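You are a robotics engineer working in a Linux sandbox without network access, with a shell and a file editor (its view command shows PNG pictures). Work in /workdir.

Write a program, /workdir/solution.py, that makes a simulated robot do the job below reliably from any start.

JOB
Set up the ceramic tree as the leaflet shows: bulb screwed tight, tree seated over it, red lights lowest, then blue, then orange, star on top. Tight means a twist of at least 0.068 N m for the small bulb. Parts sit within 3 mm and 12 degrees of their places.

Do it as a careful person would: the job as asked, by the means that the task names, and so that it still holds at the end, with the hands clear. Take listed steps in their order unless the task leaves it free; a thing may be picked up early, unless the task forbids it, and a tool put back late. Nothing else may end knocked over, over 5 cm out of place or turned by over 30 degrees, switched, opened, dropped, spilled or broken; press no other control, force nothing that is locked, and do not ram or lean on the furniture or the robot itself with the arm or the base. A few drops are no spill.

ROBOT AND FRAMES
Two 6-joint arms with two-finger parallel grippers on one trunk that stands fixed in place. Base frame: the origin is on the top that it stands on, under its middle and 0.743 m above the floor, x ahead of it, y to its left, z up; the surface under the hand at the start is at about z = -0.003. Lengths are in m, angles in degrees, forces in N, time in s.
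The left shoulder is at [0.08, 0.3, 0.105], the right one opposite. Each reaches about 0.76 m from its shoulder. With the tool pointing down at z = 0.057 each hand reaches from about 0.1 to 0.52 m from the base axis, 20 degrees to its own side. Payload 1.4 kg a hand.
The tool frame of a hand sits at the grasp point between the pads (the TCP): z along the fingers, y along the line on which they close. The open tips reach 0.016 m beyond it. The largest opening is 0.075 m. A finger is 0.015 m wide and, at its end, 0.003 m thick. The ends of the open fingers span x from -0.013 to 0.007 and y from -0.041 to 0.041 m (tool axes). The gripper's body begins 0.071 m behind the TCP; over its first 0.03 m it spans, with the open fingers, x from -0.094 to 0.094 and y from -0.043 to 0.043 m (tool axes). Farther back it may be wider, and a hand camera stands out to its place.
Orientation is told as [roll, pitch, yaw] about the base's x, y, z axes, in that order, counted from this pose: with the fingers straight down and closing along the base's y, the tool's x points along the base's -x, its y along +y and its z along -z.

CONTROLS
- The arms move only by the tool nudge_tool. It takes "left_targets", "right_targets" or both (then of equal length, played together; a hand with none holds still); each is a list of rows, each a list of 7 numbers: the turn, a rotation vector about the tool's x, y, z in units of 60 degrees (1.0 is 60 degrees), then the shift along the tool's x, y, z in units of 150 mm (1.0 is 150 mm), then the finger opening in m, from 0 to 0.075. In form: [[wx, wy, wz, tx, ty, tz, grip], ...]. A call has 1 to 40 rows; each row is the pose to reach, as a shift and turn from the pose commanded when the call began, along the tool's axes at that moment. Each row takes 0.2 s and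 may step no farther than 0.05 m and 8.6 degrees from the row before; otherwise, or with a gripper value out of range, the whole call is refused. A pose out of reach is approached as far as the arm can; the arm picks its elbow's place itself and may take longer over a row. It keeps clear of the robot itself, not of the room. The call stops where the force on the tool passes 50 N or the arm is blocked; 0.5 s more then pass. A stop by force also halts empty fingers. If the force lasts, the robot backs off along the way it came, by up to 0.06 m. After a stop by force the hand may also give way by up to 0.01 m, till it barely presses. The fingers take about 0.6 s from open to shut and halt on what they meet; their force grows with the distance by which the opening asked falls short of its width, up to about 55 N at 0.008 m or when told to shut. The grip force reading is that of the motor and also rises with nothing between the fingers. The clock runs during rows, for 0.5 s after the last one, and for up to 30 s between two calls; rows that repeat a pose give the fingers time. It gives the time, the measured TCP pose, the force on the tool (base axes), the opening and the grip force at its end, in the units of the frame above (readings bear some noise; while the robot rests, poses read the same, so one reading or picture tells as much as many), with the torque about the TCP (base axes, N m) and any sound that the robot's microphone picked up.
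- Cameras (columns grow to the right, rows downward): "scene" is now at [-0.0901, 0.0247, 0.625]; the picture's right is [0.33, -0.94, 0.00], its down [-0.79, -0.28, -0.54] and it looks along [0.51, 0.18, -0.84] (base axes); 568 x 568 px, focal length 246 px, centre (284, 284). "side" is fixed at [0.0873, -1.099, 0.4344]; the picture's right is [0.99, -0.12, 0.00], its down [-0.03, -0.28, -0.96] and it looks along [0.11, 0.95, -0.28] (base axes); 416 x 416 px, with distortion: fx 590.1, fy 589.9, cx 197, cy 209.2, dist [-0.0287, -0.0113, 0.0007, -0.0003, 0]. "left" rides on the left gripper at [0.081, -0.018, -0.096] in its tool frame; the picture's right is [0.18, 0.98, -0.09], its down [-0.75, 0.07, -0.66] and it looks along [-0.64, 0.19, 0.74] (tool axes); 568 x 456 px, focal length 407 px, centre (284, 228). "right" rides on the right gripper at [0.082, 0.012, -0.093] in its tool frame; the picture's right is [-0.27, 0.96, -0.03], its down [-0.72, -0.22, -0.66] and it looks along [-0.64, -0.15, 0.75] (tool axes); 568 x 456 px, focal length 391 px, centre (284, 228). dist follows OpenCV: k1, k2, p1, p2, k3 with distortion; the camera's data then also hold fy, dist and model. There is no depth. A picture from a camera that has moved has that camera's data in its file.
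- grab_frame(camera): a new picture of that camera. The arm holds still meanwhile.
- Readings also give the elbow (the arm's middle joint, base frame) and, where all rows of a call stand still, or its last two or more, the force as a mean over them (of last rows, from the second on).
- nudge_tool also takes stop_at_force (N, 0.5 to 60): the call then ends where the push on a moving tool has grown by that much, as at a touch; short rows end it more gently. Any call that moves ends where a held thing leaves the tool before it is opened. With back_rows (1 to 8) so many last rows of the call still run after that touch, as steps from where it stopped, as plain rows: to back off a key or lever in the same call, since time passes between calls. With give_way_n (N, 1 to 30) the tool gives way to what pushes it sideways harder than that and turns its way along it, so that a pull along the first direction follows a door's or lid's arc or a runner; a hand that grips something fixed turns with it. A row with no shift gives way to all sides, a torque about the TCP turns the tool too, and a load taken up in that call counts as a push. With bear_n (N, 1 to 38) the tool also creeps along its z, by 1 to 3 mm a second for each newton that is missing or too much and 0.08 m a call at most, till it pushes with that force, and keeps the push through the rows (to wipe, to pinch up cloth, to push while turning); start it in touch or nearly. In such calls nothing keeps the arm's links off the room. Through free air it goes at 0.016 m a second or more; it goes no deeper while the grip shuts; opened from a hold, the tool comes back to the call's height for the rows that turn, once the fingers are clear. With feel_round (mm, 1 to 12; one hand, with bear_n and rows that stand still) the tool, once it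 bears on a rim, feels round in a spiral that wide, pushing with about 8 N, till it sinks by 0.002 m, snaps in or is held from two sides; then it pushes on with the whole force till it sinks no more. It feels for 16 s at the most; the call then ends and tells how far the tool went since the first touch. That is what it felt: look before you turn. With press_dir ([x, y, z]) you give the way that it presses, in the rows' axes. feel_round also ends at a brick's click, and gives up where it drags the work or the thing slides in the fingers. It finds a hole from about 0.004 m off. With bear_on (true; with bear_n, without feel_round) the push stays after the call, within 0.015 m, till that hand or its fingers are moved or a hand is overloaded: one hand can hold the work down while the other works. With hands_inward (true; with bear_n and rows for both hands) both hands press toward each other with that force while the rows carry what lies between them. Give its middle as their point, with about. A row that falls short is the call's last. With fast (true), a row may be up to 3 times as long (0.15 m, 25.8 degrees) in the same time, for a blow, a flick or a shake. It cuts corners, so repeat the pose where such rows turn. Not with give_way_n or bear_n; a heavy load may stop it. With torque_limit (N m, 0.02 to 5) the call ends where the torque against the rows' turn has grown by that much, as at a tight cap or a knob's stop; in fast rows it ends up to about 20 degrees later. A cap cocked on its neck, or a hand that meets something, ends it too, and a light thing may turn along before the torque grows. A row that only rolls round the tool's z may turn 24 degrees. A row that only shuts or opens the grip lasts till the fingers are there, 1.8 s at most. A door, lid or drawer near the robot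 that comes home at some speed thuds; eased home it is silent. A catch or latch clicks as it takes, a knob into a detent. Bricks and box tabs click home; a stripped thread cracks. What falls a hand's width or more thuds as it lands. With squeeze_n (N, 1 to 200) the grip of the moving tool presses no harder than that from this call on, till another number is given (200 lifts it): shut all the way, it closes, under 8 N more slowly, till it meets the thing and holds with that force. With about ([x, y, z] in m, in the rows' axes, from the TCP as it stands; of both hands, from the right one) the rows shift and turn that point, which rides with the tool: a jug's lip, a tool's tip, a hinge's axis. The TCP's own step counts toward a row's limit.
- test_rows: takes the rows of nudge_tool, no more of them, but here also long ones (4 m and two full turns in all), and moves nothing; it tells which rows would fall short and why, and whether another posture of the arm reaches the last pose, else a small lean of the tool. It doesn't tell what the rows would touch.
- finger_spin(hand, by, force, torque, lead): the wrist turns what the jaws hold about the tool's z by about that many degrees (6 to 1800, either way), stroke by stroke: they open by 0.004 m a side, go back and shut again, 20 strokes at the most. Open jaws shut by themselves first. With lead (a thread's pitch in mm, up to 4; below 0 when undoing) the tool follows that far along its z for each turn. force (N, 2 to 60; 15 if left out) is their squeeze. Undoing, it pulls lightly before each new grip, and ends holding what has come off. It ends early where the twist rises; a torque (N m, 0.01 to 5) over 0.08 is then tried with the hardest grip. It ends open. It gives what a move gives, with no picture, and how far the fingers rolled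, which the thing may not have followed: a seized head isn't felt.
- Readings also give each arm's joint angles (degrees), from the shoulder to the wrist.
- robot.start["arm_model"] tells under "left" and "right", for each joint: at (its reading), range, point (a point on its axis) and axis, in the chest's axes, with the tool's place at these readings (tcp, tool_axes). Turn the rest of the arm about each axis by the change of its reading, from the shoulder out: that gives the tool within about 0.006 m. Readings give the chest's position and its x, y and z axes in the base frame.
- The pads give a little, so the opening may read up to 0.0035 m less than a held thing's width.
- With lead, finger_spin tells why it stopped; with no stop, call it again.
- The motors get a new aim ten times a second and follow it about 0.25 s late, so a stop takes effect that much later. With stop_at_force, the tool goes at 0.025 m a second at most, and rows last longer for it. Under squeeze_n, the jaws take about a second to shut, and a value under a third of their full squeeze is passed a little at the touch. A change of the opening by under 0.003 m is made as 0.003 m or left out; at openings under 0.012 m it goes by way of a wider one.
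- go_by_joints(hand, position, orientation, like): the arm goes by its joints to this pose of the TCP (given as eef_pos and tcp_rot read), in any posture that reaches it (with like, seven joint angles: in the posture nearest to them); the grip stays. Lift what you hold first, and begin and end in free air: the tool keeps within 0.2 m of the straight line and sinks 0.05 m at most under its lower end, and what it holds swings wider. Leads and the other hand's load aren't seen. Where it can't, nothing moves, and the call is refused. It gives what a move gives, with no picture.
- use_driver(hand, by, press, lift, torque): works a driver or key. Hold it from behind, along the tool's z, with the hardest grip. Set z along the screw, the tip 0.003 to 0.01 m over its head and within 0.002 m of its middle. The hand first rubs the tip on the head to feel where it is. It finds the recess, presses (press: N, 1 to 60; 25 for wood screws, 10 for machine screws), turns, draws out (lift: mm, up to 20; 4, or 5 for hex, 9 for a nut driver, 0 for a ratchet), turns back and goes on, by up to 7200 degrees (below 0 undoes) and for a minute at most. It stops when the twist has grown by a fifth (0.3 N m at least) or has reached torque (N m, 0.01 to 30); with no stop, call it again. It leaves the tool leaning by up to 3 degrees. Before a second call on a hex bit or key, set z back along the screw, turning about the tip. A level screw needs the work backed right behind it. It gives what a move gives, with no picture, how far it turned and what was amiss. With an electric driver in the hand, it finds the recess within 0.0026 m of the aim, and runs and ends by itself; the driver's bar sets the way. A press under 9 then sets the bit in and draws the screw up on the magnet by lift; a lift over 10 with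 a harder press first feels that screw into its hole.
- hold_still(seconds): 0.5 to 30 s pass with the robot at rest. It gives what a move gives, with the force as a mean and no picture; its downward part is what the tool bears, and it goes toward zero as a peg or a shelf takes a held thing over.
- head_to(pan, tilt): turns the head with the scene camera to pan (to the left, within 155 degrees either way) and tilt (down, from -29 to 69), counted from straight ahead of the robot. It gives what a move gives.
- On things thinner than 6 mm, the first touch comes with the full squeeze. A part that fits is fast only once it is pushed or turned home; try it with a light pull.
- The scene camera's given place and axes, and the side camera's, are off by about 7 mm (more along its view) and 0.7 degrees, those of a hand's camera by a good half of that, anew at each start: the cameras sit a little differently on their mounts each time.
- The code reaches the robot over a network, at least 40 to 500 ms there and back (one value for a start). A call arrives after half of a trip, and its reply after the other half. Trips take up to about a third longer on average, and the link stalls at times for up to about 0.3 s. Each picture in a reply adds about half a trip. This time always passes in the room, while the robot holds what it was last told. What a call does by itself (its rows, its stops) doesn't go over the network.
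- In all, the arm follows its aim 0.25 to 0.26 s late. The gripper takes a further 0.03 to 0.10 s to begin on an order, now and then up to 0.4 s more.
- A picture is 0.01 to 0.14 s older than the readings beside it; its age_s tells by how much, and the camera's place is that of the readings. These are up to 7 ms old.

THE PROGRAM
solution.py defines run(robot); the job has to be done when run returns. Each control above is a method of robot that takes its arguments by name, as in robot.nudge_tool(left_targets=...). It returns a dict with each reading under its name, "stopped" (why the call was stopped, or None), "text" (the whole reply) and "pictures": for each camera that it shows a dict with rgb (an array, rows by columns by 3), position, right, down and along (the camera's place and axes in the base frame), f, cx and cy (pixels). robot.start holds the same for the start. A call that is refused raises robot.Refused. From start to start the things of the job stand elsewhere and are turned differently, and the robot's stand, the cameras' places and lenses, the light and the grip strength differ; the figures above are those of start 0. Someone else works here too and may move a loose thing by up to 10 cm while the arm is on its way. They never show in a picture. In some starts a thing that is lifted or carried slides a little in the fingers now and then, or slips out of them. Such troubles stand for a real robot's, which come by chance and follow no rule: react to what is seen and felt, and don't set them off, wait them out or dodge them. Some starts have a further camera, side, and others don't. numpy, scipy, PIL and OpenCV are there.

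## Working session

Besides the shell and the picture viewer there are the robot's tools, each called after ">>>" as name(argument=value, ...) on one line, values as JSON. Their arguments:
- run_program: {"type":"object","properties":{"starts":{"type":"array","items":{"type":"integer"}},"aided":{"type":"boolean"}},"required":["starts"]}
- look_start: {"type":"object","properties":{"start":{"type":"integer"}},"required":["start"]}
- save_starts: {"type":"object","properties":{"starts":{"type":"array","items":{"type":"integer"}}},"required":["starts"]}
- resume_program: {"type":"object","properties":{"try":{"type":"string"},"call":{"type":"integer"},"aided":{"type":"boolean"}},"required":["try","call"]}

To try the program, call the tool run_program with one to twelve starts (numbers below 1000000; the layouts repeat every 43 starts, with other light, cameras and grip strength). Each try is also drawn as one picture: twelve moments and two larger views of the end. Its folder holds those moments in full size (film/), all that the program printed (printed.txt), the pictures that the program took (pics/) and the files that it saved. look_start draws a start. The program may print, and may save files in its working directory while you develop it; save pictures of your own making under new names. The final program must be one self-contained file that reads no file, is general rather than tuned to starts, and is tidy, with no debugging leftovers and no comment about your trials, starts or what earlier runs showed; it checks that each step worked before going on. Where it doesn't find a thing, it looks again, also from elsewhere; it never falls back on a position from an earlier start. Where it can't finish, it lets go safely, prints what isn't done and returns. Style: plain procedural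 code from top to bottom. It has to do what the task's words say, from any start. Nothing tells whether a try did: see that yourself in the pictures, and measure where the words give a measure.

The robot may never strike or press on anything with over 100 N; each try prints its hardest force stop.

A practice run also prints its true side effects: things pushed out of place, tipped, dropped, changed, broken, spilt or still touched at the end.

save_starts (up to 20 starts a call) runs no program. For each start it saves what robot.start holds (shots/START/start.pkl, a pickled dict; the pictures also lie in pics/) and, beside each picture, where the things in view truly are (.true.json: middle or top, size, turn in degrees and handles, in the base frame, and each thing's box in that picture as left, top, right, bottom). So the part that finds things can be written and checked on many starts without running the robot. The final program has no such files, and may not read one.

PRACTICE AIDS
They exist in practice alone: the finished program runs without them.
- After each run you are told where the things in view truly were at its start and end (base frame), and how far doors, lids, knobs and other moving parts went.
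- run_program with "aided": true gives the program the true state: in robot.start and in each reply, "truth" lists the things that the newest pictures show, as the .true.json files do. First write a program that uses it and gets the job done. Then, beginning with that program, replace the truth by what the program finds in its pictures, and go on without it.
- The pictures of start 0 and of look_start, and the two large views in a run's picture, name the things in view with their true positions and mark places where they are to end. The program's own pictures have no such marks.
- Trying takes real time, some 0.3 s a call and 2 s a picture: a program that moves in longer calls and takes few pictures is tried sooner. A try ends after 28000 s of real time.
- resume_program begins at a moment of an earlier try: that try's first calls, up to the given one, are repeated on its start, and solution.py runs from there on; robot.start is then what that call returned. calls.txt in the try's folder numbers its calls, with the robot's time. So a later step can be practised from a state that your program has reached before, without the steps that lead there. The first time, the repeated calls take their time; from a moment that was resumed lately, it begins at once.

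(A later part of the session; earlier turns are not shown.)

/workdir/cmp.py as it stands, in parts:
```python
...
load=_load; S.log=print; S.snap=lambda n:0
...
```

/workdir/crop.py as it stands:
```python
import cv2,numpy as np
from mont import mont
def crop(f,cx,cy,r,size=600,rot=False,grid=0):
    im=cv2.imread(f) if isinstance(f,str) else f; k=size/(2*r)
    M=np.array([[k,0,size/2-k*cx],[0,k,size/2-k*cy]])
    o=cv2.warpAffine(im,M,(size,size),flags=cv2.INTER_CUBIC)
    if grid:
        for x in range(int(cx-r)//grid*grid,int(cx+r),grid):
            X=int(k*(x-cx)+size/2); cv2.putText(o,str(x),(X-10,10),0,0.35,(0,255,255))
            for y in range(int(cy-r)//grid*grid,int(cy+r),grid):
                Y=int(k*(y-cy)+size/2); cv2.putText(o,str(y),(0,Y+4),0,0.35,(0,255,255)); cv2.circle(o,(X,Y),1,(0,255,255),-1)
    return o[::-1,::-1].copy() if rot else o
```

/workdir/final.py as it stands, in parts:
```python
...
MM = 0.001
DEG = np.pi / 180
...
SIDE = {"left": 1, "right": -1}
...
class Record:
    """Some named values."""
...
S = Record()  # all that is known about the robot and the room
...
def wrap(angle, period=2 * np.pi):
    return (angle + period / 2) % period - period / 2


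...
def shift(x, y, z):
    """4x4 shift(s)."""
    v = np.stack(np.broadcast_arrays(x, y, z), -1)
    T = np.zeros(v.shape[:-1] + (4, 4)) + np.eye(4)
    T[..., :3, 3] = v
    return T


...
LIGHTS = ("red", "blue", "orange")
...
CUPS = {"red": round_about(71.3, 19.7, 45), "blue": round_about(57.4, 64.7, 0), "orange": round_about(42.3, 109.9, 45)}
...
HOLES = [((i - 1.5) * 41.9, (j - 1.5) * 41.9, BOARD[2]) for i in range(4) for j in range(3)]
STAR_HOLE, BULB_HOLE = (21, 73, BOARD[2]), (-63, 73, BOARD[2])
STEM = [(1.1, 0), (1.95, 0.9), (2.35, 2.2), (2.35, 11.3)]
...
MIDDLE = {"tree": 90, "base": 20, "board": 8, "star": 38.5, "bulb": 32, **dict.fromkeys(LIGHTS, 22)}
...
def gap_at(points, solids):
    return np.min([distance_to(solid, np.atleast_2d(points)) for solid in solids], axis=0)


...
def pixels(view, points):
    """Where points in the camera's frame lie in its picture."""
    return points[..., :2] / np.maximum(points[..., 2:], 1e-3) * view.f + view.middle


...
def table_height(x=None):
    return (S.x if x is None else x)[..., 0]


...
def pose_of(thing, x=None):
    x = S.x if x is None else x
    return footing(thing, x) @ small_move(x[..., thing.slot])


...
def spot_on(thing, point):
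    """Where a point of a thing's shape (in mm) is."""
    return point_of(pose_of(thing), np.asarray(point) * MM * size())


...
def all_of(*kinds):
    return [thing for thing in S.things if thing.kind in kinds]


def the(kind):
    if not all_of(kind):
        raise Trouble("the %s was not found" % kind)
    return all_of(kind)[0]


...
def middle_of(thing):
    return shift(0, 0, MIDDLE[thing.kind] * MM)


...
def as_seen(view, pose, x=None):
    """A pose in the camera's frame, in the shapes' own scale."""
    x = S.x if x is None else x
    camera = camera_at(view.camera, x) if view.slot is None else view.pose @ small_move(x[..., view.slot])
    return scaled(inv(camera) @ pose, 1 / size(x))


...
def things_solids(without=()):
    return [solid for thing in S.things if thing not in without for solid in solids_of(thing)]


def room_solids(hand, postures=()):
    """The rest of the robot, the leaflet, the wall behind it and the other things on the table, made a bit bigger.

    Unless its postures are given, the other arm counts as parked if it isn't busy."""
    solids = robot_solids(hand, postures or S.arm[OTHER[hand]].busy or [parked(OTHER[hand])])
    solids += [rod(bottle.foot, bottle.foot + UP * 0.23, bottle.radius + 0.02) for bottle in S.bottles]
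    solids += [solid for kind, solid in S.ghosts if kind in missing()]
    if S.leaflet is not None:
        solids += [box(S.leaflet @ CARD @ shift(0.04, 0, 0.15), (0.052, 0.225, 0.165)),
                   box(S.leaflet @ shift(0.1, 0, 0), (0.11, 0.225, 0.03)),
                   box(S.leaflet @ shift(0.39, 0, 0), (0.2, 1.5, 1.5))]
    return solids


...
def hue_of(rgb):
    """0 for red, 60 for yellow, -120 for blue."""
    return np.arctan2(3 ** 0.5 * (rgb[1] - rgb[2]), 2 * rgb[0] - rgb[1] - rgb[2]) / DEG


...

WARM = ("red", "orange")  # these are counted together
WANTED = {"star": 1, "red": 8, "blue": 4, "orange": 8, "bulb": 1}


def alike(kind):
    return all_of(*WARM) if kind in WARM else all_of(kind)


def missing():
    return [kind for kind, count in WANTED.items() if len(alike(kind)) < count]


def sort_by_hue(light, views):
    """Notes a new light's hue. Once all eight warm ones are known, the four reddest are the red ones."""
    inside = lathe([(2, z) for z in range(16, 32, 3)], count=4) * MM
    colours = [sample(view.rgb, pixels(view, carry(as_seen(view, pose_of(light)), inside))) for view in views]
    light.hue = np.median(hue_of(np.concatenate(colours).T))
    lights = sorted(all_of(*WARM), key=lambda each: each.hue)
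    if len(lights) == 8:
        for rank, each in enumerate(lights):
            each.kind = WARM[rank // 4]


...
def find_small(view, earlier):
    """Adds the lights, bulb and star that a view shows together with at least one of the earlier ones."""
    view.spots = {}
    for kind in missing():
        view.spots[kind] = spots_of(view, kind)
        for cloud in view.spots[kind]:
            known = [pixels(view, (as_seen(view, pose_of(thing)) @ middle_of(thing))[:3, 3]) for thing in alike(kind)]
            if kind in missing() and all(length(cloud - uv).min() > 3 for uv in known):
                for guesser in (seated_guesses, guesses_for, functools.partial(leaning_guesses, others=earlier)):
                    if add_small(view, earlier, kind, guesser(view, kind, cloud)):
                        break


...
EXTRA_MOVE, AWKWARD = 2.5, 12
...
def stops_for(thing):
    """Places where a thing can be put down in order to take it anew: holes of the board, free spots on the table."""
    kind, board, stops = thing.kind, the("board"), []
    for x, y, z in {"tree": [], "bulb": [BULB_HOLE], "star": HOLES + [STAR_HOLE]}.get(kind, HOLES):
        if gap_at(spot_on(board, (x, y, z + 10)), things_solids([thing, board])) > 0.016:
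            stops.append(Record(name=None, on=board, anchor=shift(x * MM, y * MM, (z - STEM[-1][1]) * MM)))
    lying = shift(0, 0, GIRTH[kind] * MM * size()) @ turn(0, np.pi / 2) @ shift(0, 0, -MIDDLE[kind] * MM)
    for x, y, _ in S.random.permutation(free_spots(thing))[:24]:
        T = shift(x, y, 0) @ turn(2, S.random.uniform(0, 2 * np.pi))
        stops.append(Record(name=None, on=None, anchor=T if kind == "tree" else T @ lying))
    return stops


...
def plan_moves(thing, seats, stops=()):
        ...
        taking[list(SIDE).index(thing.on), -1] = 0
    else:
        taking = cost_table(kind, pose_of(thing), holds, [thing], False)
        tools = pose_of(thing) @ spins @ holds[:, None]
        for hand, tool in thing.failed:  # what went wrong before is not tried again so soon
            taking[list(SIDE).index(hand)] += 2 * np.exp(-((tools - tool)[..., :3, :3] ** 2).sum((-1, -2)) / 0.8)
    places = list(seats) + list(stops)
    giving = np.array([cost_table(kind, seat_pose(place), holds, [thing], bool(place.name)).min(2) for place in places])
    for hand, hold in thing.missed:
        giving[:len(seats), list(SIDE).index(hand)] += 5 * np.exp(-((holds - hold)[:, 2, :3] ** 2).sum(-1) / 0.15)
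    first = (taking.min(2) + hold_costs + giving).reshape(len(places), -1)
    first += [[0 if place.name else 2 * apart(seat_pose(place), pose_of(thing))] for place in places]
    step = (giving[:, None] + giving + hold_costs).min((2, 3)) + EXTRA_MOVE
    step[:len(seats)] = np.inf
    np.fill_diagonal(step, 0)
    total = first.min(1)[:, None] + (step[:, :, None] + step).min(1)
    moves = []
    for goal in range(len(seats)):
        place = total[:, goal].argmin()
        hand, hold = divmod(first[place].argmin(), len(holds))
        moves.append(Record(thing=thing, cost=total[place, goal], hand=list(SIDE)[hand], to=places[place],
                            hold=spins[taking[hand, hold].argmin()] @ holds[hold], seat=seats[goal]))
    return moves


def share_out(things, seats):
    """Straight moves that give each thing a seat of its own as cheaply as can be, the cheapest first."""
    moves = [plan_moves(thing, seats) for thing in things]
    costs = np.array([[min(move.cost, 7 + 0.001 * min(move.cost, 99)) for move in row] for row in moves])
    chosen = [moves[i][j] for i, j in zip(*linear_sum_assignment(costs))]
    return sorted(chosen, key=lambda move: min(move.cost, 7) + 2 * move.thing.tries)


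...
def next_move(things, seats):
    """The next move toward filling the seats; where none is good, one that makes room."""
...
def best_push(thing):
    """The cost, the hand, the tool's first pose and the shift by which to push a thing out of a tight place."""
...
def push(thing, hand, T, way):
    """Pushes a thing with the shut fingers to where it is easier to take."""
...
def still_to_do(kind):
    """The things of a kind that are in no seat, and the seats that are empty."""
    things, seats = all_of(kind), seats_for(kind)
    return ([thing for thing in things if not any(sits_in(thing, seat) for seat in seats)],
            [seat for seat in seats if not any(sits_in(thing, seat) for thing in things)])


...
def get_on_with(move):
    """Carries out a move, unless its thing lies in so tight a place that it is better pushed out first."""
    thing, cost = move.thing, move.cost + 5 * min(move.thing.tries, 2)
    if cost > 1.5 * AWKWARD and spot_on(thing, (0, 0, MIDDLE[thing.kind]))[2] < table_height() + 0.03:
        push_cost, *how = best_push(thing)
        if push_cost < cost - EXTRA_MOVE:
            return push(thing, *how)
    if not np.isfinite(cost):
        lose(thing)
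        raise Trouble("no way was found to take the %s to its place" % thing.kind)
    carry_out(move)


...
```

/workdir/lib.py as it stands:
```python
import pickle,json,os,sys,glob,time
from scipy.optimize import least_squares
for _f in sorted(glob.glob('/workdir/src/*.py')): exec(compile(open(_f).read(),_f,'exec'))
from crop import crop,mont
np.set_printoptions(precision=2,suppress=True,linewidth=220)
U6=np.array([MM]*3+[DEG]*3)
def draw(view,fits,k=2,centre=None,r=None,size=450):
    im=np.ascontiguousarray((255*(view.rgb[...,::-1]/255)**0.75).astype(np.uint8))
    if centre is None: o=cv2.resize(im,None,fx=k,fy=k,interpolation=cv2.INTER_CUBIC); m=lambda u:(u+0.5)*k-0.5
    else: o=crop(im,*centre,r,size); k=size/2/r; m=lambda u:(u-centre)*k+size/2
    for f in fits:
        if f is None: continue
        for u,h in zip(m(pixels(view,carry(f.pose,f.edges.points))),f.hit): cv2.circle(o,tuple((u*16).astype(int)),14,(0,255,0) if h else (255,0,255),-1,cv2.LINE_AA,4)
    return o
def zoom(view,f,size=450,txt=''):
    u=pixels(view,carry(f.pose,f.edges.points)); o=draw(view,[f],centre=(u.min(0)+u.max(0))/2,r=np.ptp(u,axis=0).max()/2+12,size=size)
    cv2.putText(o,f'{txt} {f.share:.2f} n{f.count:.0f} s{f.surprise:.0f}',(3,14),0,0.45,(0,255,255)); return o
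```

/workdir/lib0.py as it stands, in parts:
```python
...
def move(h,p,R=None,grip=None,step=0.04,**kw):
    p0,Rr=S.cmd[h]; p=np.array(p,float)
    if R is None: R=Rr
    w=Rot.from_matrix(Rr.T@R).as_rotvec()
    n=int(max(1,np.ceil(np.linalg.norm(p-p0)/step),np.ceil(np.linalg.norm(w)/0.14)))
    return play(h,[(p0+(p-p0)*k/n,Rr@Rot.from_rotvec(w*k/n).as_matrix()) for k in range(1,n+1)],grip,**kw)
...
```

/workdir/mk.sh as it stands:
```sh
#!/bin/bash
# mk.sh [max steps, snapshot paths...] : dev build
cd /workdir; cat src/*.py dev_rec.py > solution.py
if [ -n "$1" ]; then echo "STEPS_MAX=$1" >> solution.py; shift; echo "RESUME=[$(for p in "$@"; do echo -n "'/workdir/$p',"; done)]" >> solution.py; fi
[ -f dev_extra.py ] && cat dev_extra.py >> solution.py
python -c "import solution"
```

```bash
cd /workdir && ls runs/029_start110/pics | head -5; grep -n 'STANDS_OUT =' -A5 src/*.py; grep -n 'def take_picture' -A22 src/*.py; cat > sat.py <<'E'
from cmp import *
for d in sorted(glob.glob('runs/029_*'))+sorted(glob.glob('runs/030_*')):
    fs=[f for f in sorted(glob.glob(d+'/pics/*.png')) if 'scene' not in f][14:40:2]
    H=0
    for f in fs:
        im=cv2.GaussianBlur(cv2.imread(f)[...,::-1].astype(np.float32),(0,0),1.5); p=im.reshape(-1,3); p=p[p.max(1)>50]
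        h=hue_of(p.T); s=1-p.min(1)/p.max(1); k=(h>12)&(h<36)&(s>0.3)
        H=H+np.histogram(s[k],np.arange(0.3,1.01,0.05))[0]
    print(d[5:],' '.join('%6d'%x for x in np.atleast_1d(H)))
print(' '*12,' '.join('%6.2f'%x for x in np.arange(0.3,0.99,0.05)))
E
python sat.py
```

```text
000_left.json
000_left.png
000_right.json
000_right.png
000_scene.json
src/e_edges.py:4:STANDS_OUT = {"white": (0.5, -0.1, 0.6), "dark": (-0.35, -0.35, -0.3), "red": (1, -1, 0), "blue": (-1, 0.1, 0.9),
src/e_edges.py-5-              "orange": (1.1, -0.5, -0.6), "yellow": (0.2, 0.8, -1), "green": (-1, 0.6, -0.3),
src/e_edges.py-6-              "brass": (0.5, 0.2, -1), "wood": (1.5, -1, -0.5), "crease": (1.6, 1.6, 1.6)}
src/e_edges.py-7-ANY_CHANGE = np.float32([(0.33, 0.34, 0.33), (1.4, -1.4, 0), (0.6, 0.6, -1.2)]).T
src/e_edges.py-8-
src/e_edges.py-9-
src/f_world.py:262:def take_picture(camera):
src/f_world.py-263-    picture = S.robot.grab_frame(camera=camera)["pictures"][camera]
src/f_world.py-264-    view = make_view(picture)
src/f_world.py-265-    if camera not in SIDE:
src/f_world.py-266-        S.head = told_camera_pose(picture)
src/f_world.py-267-    view.camera, view.pose, view.slot, view.robot = camera, camera_at(camera), None, robot_parts(camera)
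src/f_world.py-268-    return view
src/f_world.py-269-
src/f_world.py-270-
src/f_world.py-271-def keep_view(view):
src/f_world.py-272-    """Puts the camera's pose into the filter, so that the view stays of use when the camera has moved on."""
src/f_world.py-273-    view.pose, view.slot = camera_at(view.camera), free_slot()
src/f_world.py-274-    tie(view.slot, camera_at(view.camera, with_changes()))
src/f_world.py-275-    return view
src/f_world.py-276-
src/f_world.py-277-
src/f_world.py-278-def robot_parts(camera):
src/f_world.py-279-    """The robot's own shapes, each with its pose in the camera's frame and a margin."""
src/f_world.py-280-    shapes, back = [], inv(camera_at(camera))
src/f_world.py-281-    for hand in SIDE:
src/f_world.py-282-        frames = links(hand, S.arm[hand].joints)
src/f_world.py-283-        shapes.append((hand_shape(S.arm[hand].opening), back @ frames[6], (1.2 if hand == camera else 4) * MM))
src/f_world.py-284-        if hand != camera:
029_start109   9664   9709  56587 144761 136505  33545   5724   5842   4760   5882   3646    760      0      0
029_start110 109272  58724  11655  20138 180002 229540  55821   8205   6452   6230   8079   7643   1908      0
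029_start111  10070   9041  12171 138558 195149  31298   3381   2444   4056   2734     26      0      0      0
029_start112  64514  12685  51602 192026 159479 143226  16638   6357   6641   5512   4937   5000   3600   2370
029_start113  11405   3655  10511  69497 222547  18296   2579   2073   1810   1629   1687    225      0      0
029_start114  12382   3021   5526 134893  65572   5554   5629   4500   4860   6524   7988   3922    757      0
029_start115  42937  35545   6209  10400  49371 144470  63839   8627   3802   3784   3982   4214   3629    648
029_start130   4963   2622   5152  82435 259311  98867   4329   2725   3130   4070   6755  10583   2984      0
029_start131   2447   3404  41379 166905  65316   3694   1758   2693   3170   1388    302      0      0      0
029_start133   5773  12506 130060 286629  43463   6053   4163   4159   6223   6784   4310    638      0      0
029_start141 112684  14480  21431 113663 143203  62294   3376   2399   2514   2036   1578    877    416      0
029_start142  43402  11679  19257 133477 239325  48396   3959   5016   7416   4424   1935    388      0      0
030_start109   4129   5903  48429 171381 171518  32154   4640   3038   1955   2309   1894    377      0      0
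030_start110  26682  15527   4833   8043  47696 274945  61356   4749   4309   3832   4899   5409   2632      0
               0.30   0.35   0.40   0.45   0.50   0.55   0.60   0.65   0.70   0.75   0.80   0.85   0.90   0.95
```

```bash
cd /workdir && cat ed.py && cat > e4.py <<'E'
def sub(f,a,b):
    p='src/'+f+'.py'; s=open(p).read(); assert s.count(a)==1,(f,a,s.count(a)); open(p,'w').write(s.replace(a,b))
sub('j_find','''WARM = ("red", "orange")  # these are counted together
WANTED = {"star": 1, "red": 8, "blue": 4, "orange": 8, "bulb": 1}


def alike(kind):
    return all_of(*WARM) if kind in WARM else all_of(kind)


def missing():
    return [kind for kind, count in WANTED.items() if len(alike(kind)) < count]
''','''WARM = ("red", "orange")  # under a colour cast one may pass for the other
WANTED = {"star": 1, "red": 4, "blue": 4, "orange": 4, "bulb": 1}


def alike(kind):
    return WARM if kind in WARM else (kind,)


def missing():
    return [kind for kind in WANTED if any(len(all_of(each)) < WANTED[each] for each in alike(kind))]
''')
sub('j_find','''Once all eight warm ones are known, the four reddest are the red ones."""''','''Once there are two groups of hues, red and orange part halfway between them."""''')
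sub('j_find','''    lights = sorted(all_of(*WARM), key=lambda each: each.hue)
    if len(lights) == 8:
        for rank, each in enumerate(lights):
            each.kind = WARM[rank // 4]
''','''    low, high = np.percentile([each.hue for each in all_of(*WARM)], (20, 80))
    if high - low > 10:
        for each in all_of(*WARM):
            each.kind = "red" if each.hue < (low + high) / 2 else "orange"
''')
sub('j_find','''            known = [pixels(view, (as_seen(view, pose_of(thing)) @ middle_of(thing))[:3, 3]) for thing in alike(kind)]
''','''            known = [pixels(view, (as_seen(view, pose_of(thing)) @ middle_of(thing))[:3, 3])
                     for thing in all_of(*alike(kind))]
''')
sub('k_grasp','''    """Places where a thing can be put down in order to take it anew: holes of the board, free spots on the table."""
    kind, board, stops = thing.kind, the("board"), []
    for x, y, z in {"tree": [], "bulb": [BULB_HOLE], "star": HOLES + [STAR_HOLE]}.get(kind, HOLES):
        if gap_at(spot_on(board, (x, y, z + 10)), things_solids([thing, board])) > 0.016:
            stops.append(Record(name=None, on=board, anchor=shift(x * MM, y * MM, (z - STEM[-1][1]) * MM)))
''','''    """Places where a thing can be put down in order to take it anew: empty holes and cups, free spots on the table."""
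    kind, stops = thing.kind, []
    holes = {"tree": [], "bulb": [BULB_HOLE], "star": HOLES + [STAR_HOLE]}.get(kind, HOLES)
    cups = sum(CUPS.values(), []) if kind in LIGHTS and the("tree").on is the("base") else []
    for on, places in [(the("board"), holes), (the("tree"), cups)]:
        for x, y, z in places:
            if gap_at(spot_on(on, (x, y, z + 10)), things_solids([thing, on]) + ghost_solids()) > 0.016:
                stops.append(Record(name=None, on=on, anchor=shift(x * MM, y * MM, (z - STEM[-1][1]) * MM)))
''')
sub('i_look','''    solids += [solid for kind, solid in S.ghosts if kind in missing()]
''','''    solids += ghost_solids()
''')
sub('i_look','''def room_solids(hand, postures=()):''','''def ghost_solids():
    """The places on the tree or the base where a lost thing may still be."""
    return [solid for kind, solid in S.ghosts if kind in missing()]


def room_solids(hand, postures=()):''')
sub('k_grasp','''    for hand, hold in thing.missed:
''','''    for place, costs in zip(places, giving):  # a seat has to be filled, however awkward it is
        costs -= np.clip(costs.min() - 3, 0, 99) * bool(place.name)
    for hand, hold in thing.missed:
''')
sub('k_grasp','''7 + 0.001 * min(move.cost, 99))''','''7 + 0.03 * min(move.cost, 150))''')
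sub('z_run','''    thing, cost = move.thing, move.cost + 5 * min(move.thing.tries, 2)
    if cost > 1.5 * AWKWARD and spot_on(thing, (0, 0, MIDDLE[thing.kind]))[2] < table_height() + 0.03:
        push_cost, *how = best_push(thing)
        if push_cost < cost - EXTRA_MOVE:
            return push(thing, *how)
    if not np.isfinite(cost):
''','''    thing, setback = move.thing, 5 * min(move.thing.tries, 2)
    if move.cost + setback > 1.5 * AWKWARD and spot_on(thing, (0, 0, MIDDLE[thing.kind]))[2] < table_height() + 0.03:
        push_cost, *how = best_push(thing)
        if push_cost + EXTRA_MOVE < move.taking + setback:
            return push(thing, *how)
    if not np.isfinite(move.cost):
''')
sub('k_grasp','''        place = total[:, goal].argmin()
        hand, hold = divmod(first[place].argmin(), len(holds))
        moves.append(Record(thing=thing, cost=total[place, goal], hand=list(SIDE)[hand], to=places[place],
                            hold=spins[taking[hand, hold].argmin()] @ holds[hold], seat=seats[goal]))
''','''        cost, place = total[:, goal].min(), total[:, goal].argmin()
        hand, hold = divmod(first[place].argmin(), len(holds))
        moves.append(Record(thing=thing, cost=cost, hand=list(SIDE)[hand], to=places[place], seat=seats[goal],
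                            hold=spins[taking[hand, hold].argmin()] @ holds[hold],
                            taking=taking[hand, hold].min() + hold_costs[hold] if np.isfinite(cost) else cost))
''')
E
python e4.py && ./mk.sh && cat lib.py | head -20 && cat > why5.py <<'E'
from cmp import *
import time
for spec in sys.argv[1:]:
    d,n,kind=spec.split(':')
    load(f'runs/{d}/snap_{n}.pkl'); loose,seats=still_to_do(kind); t0=time.time()
    m=next_move(loose,seats)
    print(spec,[t.number for t in loose],'->',m.thing.kind,m.thing.number,m.hand,m.to.name,m.to.on and m.to.on.kind,(m.to.anchor[:3,3]/MM).round(),'cost %.1f taking %.1f'%(m.cost,m.taking),'lean',round(wrap(np.arctan2(-m.hold[2, 0], m.hold[2, 2]) - np.pi) / DEG),'%.0fs'%(time.time()-t0),flush=True)
E
python why5.py 030_start110:0335:red 030_start110:0412:red 030_start110:0478:red 029_start113:0333:red 029_start113:0421:red 029_start113:0468:red
```

```text
def sub(f,a,b,n=1):
    s=open('/workdir/src/'+f).read(); assert s.count(a)>=1,(f,a); assert n==0 or s.count(a)==n,(f,a,s.count(a)); open('/workdir/src/'+f,'w').write(s.replace(a,b))
def fn(f,name,new):
    """replace a top-level function"""
    import re
    s=open('/workdir/src/'+f).read(); m=re.search(r'^def %s\(.*?(?=\n\n\n|\n*\Z)'%name,s,re.S|re.M); assert m,(f,name)
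    e=m.end()+(3 if not new.strip() else 0)
    open('/workdir/src/'+f,'w').write(s[:m.start()]+new.strip('\n')+s[e:])
import pickle,json,os,sys,glob,time
from scipy.optimize import least_squares
for _f in sorted(glob.glob('/workdir/src/*.py')): exec(compile(open(_f).read(),_f,'exec'))
from crop import crop,mont
np.set_printoptions(precision=2,suppress=True,linewidth=220)
U6=np.array([MM]*3+[DEG]*3)
def draw(view,fits,k=2,centre=None,r=None,size=450):
    im=np.ascontiguousarray((255*(view.rgb[...,::-1]/255)**0.75).astype(np.uint8))
    if centre is None: o=cv2.resize(im,None,fx=k,fy=k,interpolation=cv2.INTER_CUBIC); m=lambda u:(u+0.5)*k-0.5
    else: o=crop(im,*centre,r,size); k=size/2/r; m=lambda u:(u-centre)*k+size/2
    for f in fits:
        if f is None: continue
        for u,h in zip(m(pixels(view,carry(f.pose,f.edges.points))),f.hit): cv2.circle(o,tuple((u*16).astype(int)),14,(0,255,0) if h else (255,0,255),-1,cv2.LINE_AA,4)
    return o
def zoom(view,f,size=450,txt=''):
    u=pixels(view,carry(f.pose,f.edges.points)); o=draw(view,[f],centre=(u.min(0)+u.max(0))/2,r=np.ptp(u,axis=0).max()/2+12,size=size)
    cv2.putText(o,f'{txt} {f.share:.2f} n{f.count:.0f} s{f.surprise:.0f}',(3,14),0,0.45,(0,255,255)); return o
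030_start110:0335:red [30, 55, 56, 68] -> red 68 left ('red', 1) tree [-50.  50.   8.] cost 0.9 taking 0.5 lean -40 6s
030_start110:0412:red [55, 56] -> red 55 right ('red', 2) tree [-50. -50.   8.] cost 2.4 taking 1.1 lean 10 2s
030_start110:0478:red [56] -> red 56 right None None [228.  78.   6.] cost 56.1 taking 46.8 lean -180 9s
029_start113:0333:red [33, 34, 52, 59] -> red 34 left ('red', 1) tree [-50.  50.   8.] cost 1.2 taking 0.9 lean -40 7s
029_start113:0421:red [52, 59] -> red 52 right ('red', 2) tree [-50. -50.   8.] cost 1.8 taking 1.5 lean -40 2s
029_start113:0468:red [59] -> red 59 left None None [378. 305.   6.] cost 13.5 taking 0.8 lean 110 12s
```

```bash
cd /workdir && cp -r src src_031 && python fin.py && timeout 500 python dry.py 20 2>&1 | tail -5; free -g
```

```text
tree_guesses unused {'score'}
never read set()
long [] blank 0 lines 2667
20 cpu 59 things 17 moves buL0 trL1 reL1 reL1 reL1 reR2 blL1 blL2 blR2 blR4 orL1 orR2 orR3 orR-6 orR3 stL0 | nowatch 0 | The tree is set up.
               total        used        free      shared  buff/cache   available
Mem:               3           0           3           0           0           3
Swap:              0           0           0
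```

>>> run_program(starts=[110,113,130,136,145,153,156,70])

```text
start 110: the program ran to its end; ended at 1773 s after 1192 calls; force stops 0; side effects: none; picture: runs/031_start110/film.png
truly, at the start (base frame, m): tree base middle [0.34, 0.13, 0.015], turned -167.0 degrees; ceramic tree middle [0.415, 0.338, 0.087], turned -70.0 degrees; peg light middle [0.374, -0.218, 0.013], turned -126.0 degrees; peg light middle [0.406, -0.151, 0.0], turned 80.0 degrees; peg light middle [0.307, -0.114, 0.018], turned 67.0 degrees; peg light middle [0.384, -0.004, 0.013], turned 76.0 degrees; peg light middle [0.292, 0.001, 0.0], turned -2.0 degrees; peg light middle [0.273, -0.065, 0.018], turned -128.0 degrees; peg light middle [0.289, -0.311, 0.0], turned -164.0 degrees; peg light middle [0.318, -0.265, 0.0], turned 169.0 degrees; peg light middle [0.25, -0.19, 0.018], turned 160.0 degrees; peg light middle [0.265, -0.107, 0.018], turned -21.0 degrees; peg light middle [0.163, -0.023, 0.013], turned 32.0 degrees; peg light middle [0.357, -0.045, 0.013], turned -61.0 degrees; star middle [0.35, -0.166, 0.03], turned -155.0 degrees; small bulb middle [0.366, -0.082, 0.025], turned 51.0 degrees
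truly, at the end (base frame, m): tree base middle [0.339, 0.13, 0.015], turned -167.0 degrees; ceramic tree middle [0.339, 0.13, 0.118], turned -74.0 degrees; peg light middle [0.304, 0.068, 0.051], turned -70.0 degrees; peg light middle [0.402, 0.095, 0.051], turned 161.0 degrees; peg light middle [0.277, 0.166, 0.051], turned 36.0 degrees; peg light middle [0.375, 0.193, 0.051], turned 116.0 degrees; peg light middle [0.324, 0.186, 0.097], turned -171.0 degrees; peg light middle [0.395, 0.145, 0.097], turned -68.0 degrees; peg light middle [0.355, 0.075, 0.097], turned 107.0 degrees; peg light middle [0.284, 0.114, 0.097], turned -59.0 degrees; peg light middle [0.376, 0.109, 0.143], turned 162.0 degrees; peg light middle [0.318, 0.093, 0.143], turned 89.0 degrees; peg light middle [0.36, 0.168, 0.143], turned 12.0 degrees; peg light middle [0.302, 0.151, 0.143], turned 42.0 degrees; star middle [0.339, 0.13, 0.232], turned -164.0 degrees; small bulb middle [0.339, 0.13, 0.051], turned -70.0 degrees
The tree is set up.

start 113: the program ran to its end; ended at 1816 s after 1029 calls; force stops 0; side effects: none; picture: runs/031_start113/film.png
truly, at the start (base frame, m): tree base middle [0.376, 0.106, 0.02], turned 112.0 degrees; ceramic tree middle [0.545, 0.196, 0.094], turned -50.0 degrees; peg light middle [0.301, 0.066, 0.005], turned 133.0 degrees; peg light middle [0.174, -0.016, 0.023], turned 90.0 degrees; peg light middle [0.241, -0.126, 0.018], turned -32.0 degrees; peg light middle [0.268, 0.009, 0.023], turned -152.0 degrees; peg light middle [0.172, 0.116, 0.005], turned -138.0 degrees; peg light middle [0.254, 0.11, 0.005], turned -68.0 degrees; peg light middle [0.141, -0.044, 0.023], turned 42.0 degrees; peg light middle [0.322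, -0.003, 0.018], turned 38.0 degrees; peg light middle [0.172, -0.131, 0.018], turned -46.0 degrees; peg light middle [0.12, -0.119, 0.005], turned 130.0 degrees; peg light middle [0.17, -0.077, 0.023], turned -49.0 degrees; peg light middle [0.222, -0.168, 0.005], turned -138.0 degrees; star middle [0.237, -0.088, 0.035], turned 167.0 degrees; small bulb middle [0.302, -0.031, 0.03], turned 82.0 degrees
truly, at the end (base frame, m): tree base middle [0.376, 0.106, 0.02], turned 113.0 degrees; ceramic tree middle [0.375, 0.106, 0.125], turned -68.0 degrees; peg light middle [0.347, 0.039, 0.057], turned 112.0 degrees; peg light middle [0.403, 0.174, 0.057], turned 110.0 degrees; peg light middle [0.442, 0.078, 0.057], turned -176.0 degrees; peg light middle [0.307, 0.134, 0.057], turned 56.0 degrees; peg light middle [0.32, 0.084, 0.104], turned 152.0 degrees; peg light middle [0.353, 0.16, 0.104], turned 94.0 degrees; peg light middle [0.397, 0.052, 0.104], turned 95.0 degrees; peg light middle [0.429, 0.129, 0.104], turned 92.0 degrees; peg light middle [0.358, 0.066, 0.15], turned -11.0 degrees; peg light middle [0.335, 0.123, 0.15], turned -163.0 degrees; peg light middle [0.392, 0.146, 0.15], turned -54.0 degrees; peg light middle [0.415, 0.089, 0.15], turned 62.0 degrees; star middle [0.375, 0.107, 0.241], turned 112.0 degrees; small bulb middle [0.376, 0.106, 0.057], turned -53.0 degrees
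Mishap: the blue is not seen where it was
The tree is set up.

start 130: the program ran to its end; ended at 1718 s after 903 calls; force stops 0; side effects: none; picture: runs/031_start130/film.png
truly, at the start (base frame, m): tree base middle [0.301, 0.197, 0.013], turned 24.0 degrees; ceramic tree middle [0.214, 0.405, 0.081], turned 19.0 degrees; peg light middle [0.401, 0.048, 0.011], turned 60.0 degrees; peg light middle [0.422, -0.114, 0.011], turned 80.0 degrees; peg light middle [0.392, -0.119, 0.011], turned 48.0 degrees; peg light middle [0.304, -0.141, 0.011], turned -146.0 degrees; peg light middle [0.191, 0.006, 0.011], turned 124.0 degrees; peg light middle [0.412, -0.003, 0.011], turned 10.0 degrees; peg light middle [0.348, 0.062, 0.011], turned 21.0 degrees; peg light middle [0.268, -0.115, 0.015], turned 86.0 degrees; peg light middle [0.259, -0.076, 0.015], turned 146.0 degrees; peg light middle [0.345, -0.136, 0.011], turned -103.0 degrees; peg light middle [0.225, 0.034, 0.011], turned -13.0 degrees; peg light middle [0.423, -0.046, 0.011], turned 44.0 degrees; star middle [0.386, -0.048, 0.027], turned 146.0 degrees; small bulb middle [0.283, 0.05, 0.003], turned -131.0 degrees
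truly, at the end (base frame, m): tree base middle [0.3, 0.197, 0.013], turned 24.0 degrees; ceramic tree middle [0.301, 0.197, 0.11], turned -66.0 degrees; peg light middle [0.365, 0.172, 0.047], turned -140.0 degrees; peg light middle [0.326, 0.261, 0.047], turned 38.0 degrees; peg light middle [0.238, 0.221, 0.047], turned 53.0 degrees; peg light middle [0.276, 0.133, 0.047], turned -179.0 degrees; peg light middle [0.323, 0.147, 0.09], turned 85.0 degrees; peg light middle [0.279, 0.247, 0.09], turned -24.0 degrees; peg light middle [0.251, 0.175, 0.09], turned 7.0 degrees; peg light middle [0.351, 0.219, 0.09], turned -54.0 degrees; peg light middle [0.339, 0.182, 0.134], turned -63.0 degrees; peg light middle [0.287, 0.16, 0.134], turned -122.0 degrees; peg light middle [0.264, 0.212, 0.134], turned 54.0 degrees; peg light middle [0.316, 0.235, 0.134], turned 56.0 degrees; star middle [0.302, 0.197, 0.219], turned 113.0 degrees; small bulb middle [0.3, 0.197, 0.047], turned -146.0 degrees
The tree is set up.

start 136: the program ran to its end; ended at 1737 s after 926 calls; force stops 0; side effects: none; picture: runs/031_start136/film.png
truly, at the start (base frame, m): tree base middle [0.361, 0.168, 0.019], turned 125.0 degrees; ceramic tree middle [0.308, 0.36, 0.089], turned -103.0 degrees; peg light middle [0.209, -0.051, 0.022], turned -126.0 degrees; peg light middle [0.249, -0.062, 0.022], turned 66.0 degrees; peg light middle [0.384, -0.049, 0.017], turned 49.0 degrees; peg light middle [0.251, 0.058, 0.017], turned 90.0 degrees; peg light middle [0.219, -0.012, 0.022], turned 76.0 degrees; peg light middle [0.304, 0.044, 0.017], turned -174.0 degrees; peg light middle [0.234, -0.134, 0.017], turned -19.0 degrees; peg light middle [0.229,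 0.028, 0.022], turned 93.0 degrees; peg light middle [0.366, -0.113, 0.017], turned 168.0 degrees; peg light middle [0.221, 0.065, 0.017], turned 137.0 degrees; peg light middle [0.281, -0.152, 0.017], turned -4.0 degrees; peg light middle [0.322, -0.174, 0.004], turned 170.0 degrees; star middle [0.337, -0.084, 0.033], turned -62.0 degrees; small bulb middle [0.357, -0.004, 0.028], turned 152.0 degrees
truly, at the end (base frame, m): tree base middle [0.29, 0.197, 0.019], turned 123.0 degrees; ceramic tree middle [0.291, 0.197, 0.118], turned -146.0 degrees; peg light middle [0.359, 0.184, 0.054], turned 83.0 degrees; peg light middle [0.304, 0.265, 0.054], turned 140.0 degrees; peg light middle [0.223, 0.21, 0.054], turned 92.0 degrees; peg light middle [0.278, 0.128, 0.054], turned 93.0 degrees; peg light middle [0.245, 0.166, 0.098], turned 13.0 degrees; peg light middle [0.26, 0.243, 0.098], turned 22.0 degrees; peg light middle [0.323, 0.15, 0.098], turned 15.0 degrees; peg light middle [0.337, 0.228, 0.098], turned -38.0 degrees; peg light middle [0.283, 0.156, 0.142], turned 171.0 degrees; peg light middle [0.251, 0.205, 0.142], turned -171.0 degrees; peg light middle [0.299, 0.237, 0.142], turned 28.0 degrees; peg light middle [0.331, 0.189, 0.142], turned -45.0 degrees; star middle [0.291, 0.197, 0.229], turned -57.0 degrees; small bulb middle [0.29, 0.197, 0.054], turned -163.0 degrees
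Mishap: the base is not seen where it was
The tree is set up.

start 145: the program ran to its end; ended at 1384 s after 829 calls; force stops 0; side effects: none; picture: runs/031_start145/film.png
truly, at the start (base frame, m): tree base middle [0.284, 0.246, 0.014], turned 136.0 degrees; ceramic tree middle [0.205, 0.495, 0.086], turned -97.0 degrees; peg light middle [0.208, 0.106, 0.012], turned -39.0 degrees; peg light middle [0.415, -0.058, 0.012], turned -123.0 degrees; peg light middle [0.326, 0.048, 0.017], turned 161.0 degrees; peg light middle [0.3, -0.043, 0.017], turned -72.0 degrees; peg light middle [0.285, 0.041, 0.017], turned -62.0 degrees; peg light middle [0.277, 0.082, 0.017], turned 124.0 degrees; peg light middle [0.283, 0.121, 0.012], turned 158.0 degrees; peg light middle [0.362, 0.133, 0.012], turned 4.0 degrees; peg light middle [0.258, -0.05, 0.017], turned -151.0 degrees; peg light middle [0.243, 0.033, 0.017], turned -162.0 degrees; peg light middle [0.319, 0.09, 0.017], turned -158.0 degrees; peg light middle [0.326, -0.072, 0.012], turned -129.0 degrees; star middle [0.384, 0.016, 0.028], turned -39.0 degrees; small bulb middle [0.369, 0.099, 0.023], turned 33.0 degrees
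truly, at the end (base frame, m): tree base middle [0.284, 0.246, 0.014], turned 135.0 degrees; ceramic tree middle [0.285, 0.245, 0.116], turned -135.0 degrees; peg light middle [0.284, 0.317, 0.05], turned 163.0 degrees; peg light middle [0.285, 0.174, 0.05], turned -140.0 degrees; peg light middle [0.213, 0.245, 0.05], turned -40.0 degrees; peg light middle [0.356, 0.246, 0.05], turned 85.0 degrees; peg light middle [0.324, 0.286, 0.095], turned 159.0 degrees; peg light middle [0.243, 0.285, 0.095], turned 117.0 degrees; peg light middle [0.244, 0.204, 0.095], turned 111.0 degrees; peg light middle [0.326, 0.204, 0.095], turned 99.0 degrees; peg light middle [0.242, 0.245, 0.141], turned -122.0 degrees; peg light middle [0.284, 0.288, 0.141], turned 151.0 degrees; peg light middle [0.327, 0.245, 0.141], turned -4.0 degrees; peg light middle [0.285, 0.203, 0.141], turned -144.0 degrees; star middle [0.285, 0.245, 0.23], turned -45.0 degrees; small bulb middle [0.284, 0.246, 0.05], turned 21.0 degrees
The tree is set up.

start 153: the program ran to its end; ended at 2179 s after 1087 calls; force stops 0; side effects: none; picture: runs/031_start153/film.png
truly, at the start (base frame, m): tree base middle [0.34, 0.13, 0.015], turned -167.0 degrees; ceramic tree middle [0.415, 0.338, 0.087], turned -70.0 degrees; peg light middle [0.374, -0.218, 0.013], turned -126.0 degrees; peg light middle [0.47, -0.171, 0.0], turned 86.0 degrees; peg light middle [0.307, -0.114, 0.018], turned 67.0 degrees; peg light middle [0.384, -0.004, 0.013], turned 76.0 degrees; peg light middle [0.295, 0.012, 0.0], turned -9.0 degrees; peg light middle [0.273, -0.065, 0.018], turned -128.0 degrees; peg light middle [0.294, -0.295, 0.0], turned -124.0 degrees; peg light middle [0.319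, -0.274, 0.0], turned -174.0 degrees; peg light middle [0.25, -0.19, 0.018], turned 160.0 degrees; peg light middle [0.265, -0.107, 0.018], turned -21.0 degrees; peg light middle [0.163, -0.023, 0.013], turned 32.0 degrees; peg light middle [0.357, -0.045, 0.013], turned -61.0 degrees; star middle [0.35, -0.166, 0.03], turned -155.0 degrees; small bulb middle [0.366, -0.082, 0.025], turned 51.0 degrees
truly, at the end (base frame, m): tree base middle [0.34, 0.13, 0.015], turned -167.0 degrees; ceramic tree middle [0.341, 0.129, 0.118], turned -76.0 degrees; peg light middle [0.303, 0.068, 0.051], turned -79.0 degrees; peg light middle [0.402, 0.092, 0.051], turned -17.0 degrees; peg light middle [0.378, 0.191, 0.051], turned 101.0 degrees; peg light middle [0.279, 0.167, 0.051], turned 51.0 degrees; peg light middle [0.327, 0.185, 0.097], turned -147.0 degrees; peg light middle [0.397, 0.143, 0.097], turned 58.0 degrees; peg light middle [0.285, 0.116, 0.097], turned 57.0 degrees; peg light middle [0.355, 0.073, 0.097], turned 22.0 degrees; peg light middle [0.319, 0.093, 0.143], turned -100.0 degrees; peg light middle [0.378, 0.107, 0.143], turned 0.0 degrees; peg light middle [0.363, 0.166, 0.143], turned 52.0 degrees; peg light middle [0.304, 0.152, 0.143], turned -43.0 degrees; star middle [0.341, 0.129, 0.232], turned -75.0 degrees; small bulb middle [0.34, 0.13, 0.051], turned -79.0 degrees
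The tree is set up.

start 156: the program ran to its end; ended at 1698 s after 1014 calls; force stops 0; side effects: none; picture: runs/031_start156/film.png
truly, at the start (base frame, m): tree base middle [0.376, 0.106, 0.02], turned 112.0 degrees; ceramic tree middle [0.545, 0.196, 0.094], turned -50.0 degrees; peg light middle [0.301, 0.067, 0.005], turned 133.0 degrees; peg light middle [0.174, -0.016, 0.023], turned 90.0 degrees; peg light middle [0.241, -0.126, 0.018], turned -32.0 degrees; peg light middle [0.268, 0.009, 0.023], turned -152.0 degrees; peg light middle [0.165, 0.125, 0.005], turned -139.0 degrees; peg light middle [0.264, 0.108, 0.005], turned -47.0 degrees; peg light middle [0.141, -0.044, 0.023], turned 42.0 degrees; peg light middle [0.322, -0.003, 0.018], turned 38.0 degrees; peg light middle [0.172, -0.131, 0.018], turned -46.0 degrees; peg light middle [0.113, -0.122, 0.005], turned 133.0 degrees; peg light middle [0.17, -0.077, 0.023], turned -49.0 degrees; peg light middle [0.237, -0.18, 0.005], turned -134.0 degrees; star middle [0.237, -0.088, 0.035], turned 167.0 degrees; small bulb middle [0.302, -0.031, 0.03], turned 82.0 degrees
truly, at the end (base frame, m): tree base middle [0.376, 0.106, 0.02], turned 112.0 degrees; ceramic tree middle [0.376, 0.105, 0.125], turned -67.0 degrees; peg light middle [0.404, 0.173, 0.057], turned -14.0 degrees; peg light middle [0.308, 0.134, 0.057], turned 123.0 degrees; peg light middle [0.347, 0.038, 0.057], turned -75.0 degrees; peg light middle [0.443, 0.078, 0.057], turned 80.0 degrees; peg light middle [0.43, 0.128, 0.104], turned -34.0 degrees; peg light middle [0.353, 0.16, 0.104], turned 111.0 degrees; peg light middle [0.321, 0.083, 0.104], turned -17.0 degrees; peg light middle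 [0.398, 0.051, 0.104], turned 1.0 degrees; peg light middle [0.392, 0.146, 0.15], turned -1.0 degrees; peg light middle [0.359, 0.066, 0.15], turned -125.0 degrees; peg light middle [0.415, 0.089, 0.15], turned -64.0 degrees; peg light middle [0.336, 0.122, 0.15], turned -110.0 degrees; star middle [0.376, 0.105, 0.241], turned -158.0 degrees; small bulb middle [0.376, 0.106, 0.057], turned 75.0 degrees
Mishap: the red is not seen where it was
Mishap: the left arm was stopped on its way
Mishap: the fingers don't get round the star
The tree is set up.

start 70: the program ran to its end; ended at 1959 s after 1217 calls; force stops 0; side effects: none; picture: runs/031_start70/film.png
truly, at the start (base frame, m): tree base middle [0.376, 0.106, 0.02], turned 112.0 degrees; ceramic tree middle [0.545, 0.196, 0.094], turned -50.0 degrees; peg light middle [0.299, 0.064, 0.005], turned 133.0 degrees; peg light middle [0.174, -0.016, 0.023], turned 90.0 degrees; peg light middle [0.241, -0.126, 0.018], turned -32.0 degrees; peg light middle [0.268, 0.009, 0.023], turned -152.0 degrees; peg light middle [0.161, 0.127, 0.005], turned -139.0 degrees; peg light middle [0.259, 0.086, 0.005], turned -25.0 degrees; peg light middle [0.141, -0.044, 0.023], turned 42.0 degrees; peg light middle [0.322, -0.003, 0.018], turned 38.0 degrees; peg light middle [0.172, -0.131, 0.018], turned -46.0 degrees; peg light middle [0.129, -0.11, 0.005], turned 131.0 degrees; peg light middle [0.17, -0.077, 0.023], turned -49.0 degrees; peg light middle [0.227, -0.172, 0.005], turned -141.0 degrees; star middle [0.237, -0.088, 0.035], turned 167.0 degrees; small bulb middle [0.302, -0.031, 0.03], turned 82.0 degrees
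truly, at the end (base frame, m): tree base middle [0.376, 0.106, 0.02], turned 112.0 degrees; ceramic tree middle [0.376, 0.107, 0.125], turned -67.0 degrees; peg light middle [0.443, 0.079, 0.057], turned 130.0 degrees; peg light middle [0.308, 0.134, 0.057], turned 138.0 degrees; peg light middle [0.348, 0.038, 0.057], turned -87.0 degrees; peg light middle [0.403, 0.175, 0.057], turned -135.0 degrees; peg light middle [0.352, 0.161, 0.104], turned 6.0 degrees; peg light middle [0.43, 0.13, 0.104], turned 166.0 degrees; peg light middle [0.321, 0.083, 0.104], turned -102.0 degrees; peg light middle [0.399, 0.052, 0.104], turned 63.0 degrees; peg light middle [0.36, 0.067, 0.15], turned -6.0 degrees; peg light middle [0.336, 0.123, 0.15], turned -164.0 degrees; peg light middle [0.392, 0.147, 0.15], turned -19.0 degrees; peg light middle [0.416, 0.091, 0.15], turned 58.0 degrees; star middle [0.376, 0.107, 0.241], turned 112.0 degrees; small bulb middle [0.376, 0.106, 0.057], turned 67.0 degrees
Mishap: the left hand was stopped
Mishap: the red is not seen where it was
Mishap: the red can't be put there as it is held
Mishap: the orange is not seen where it was
Mishap: the orange is not seen where it was
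The tree is set up.
```

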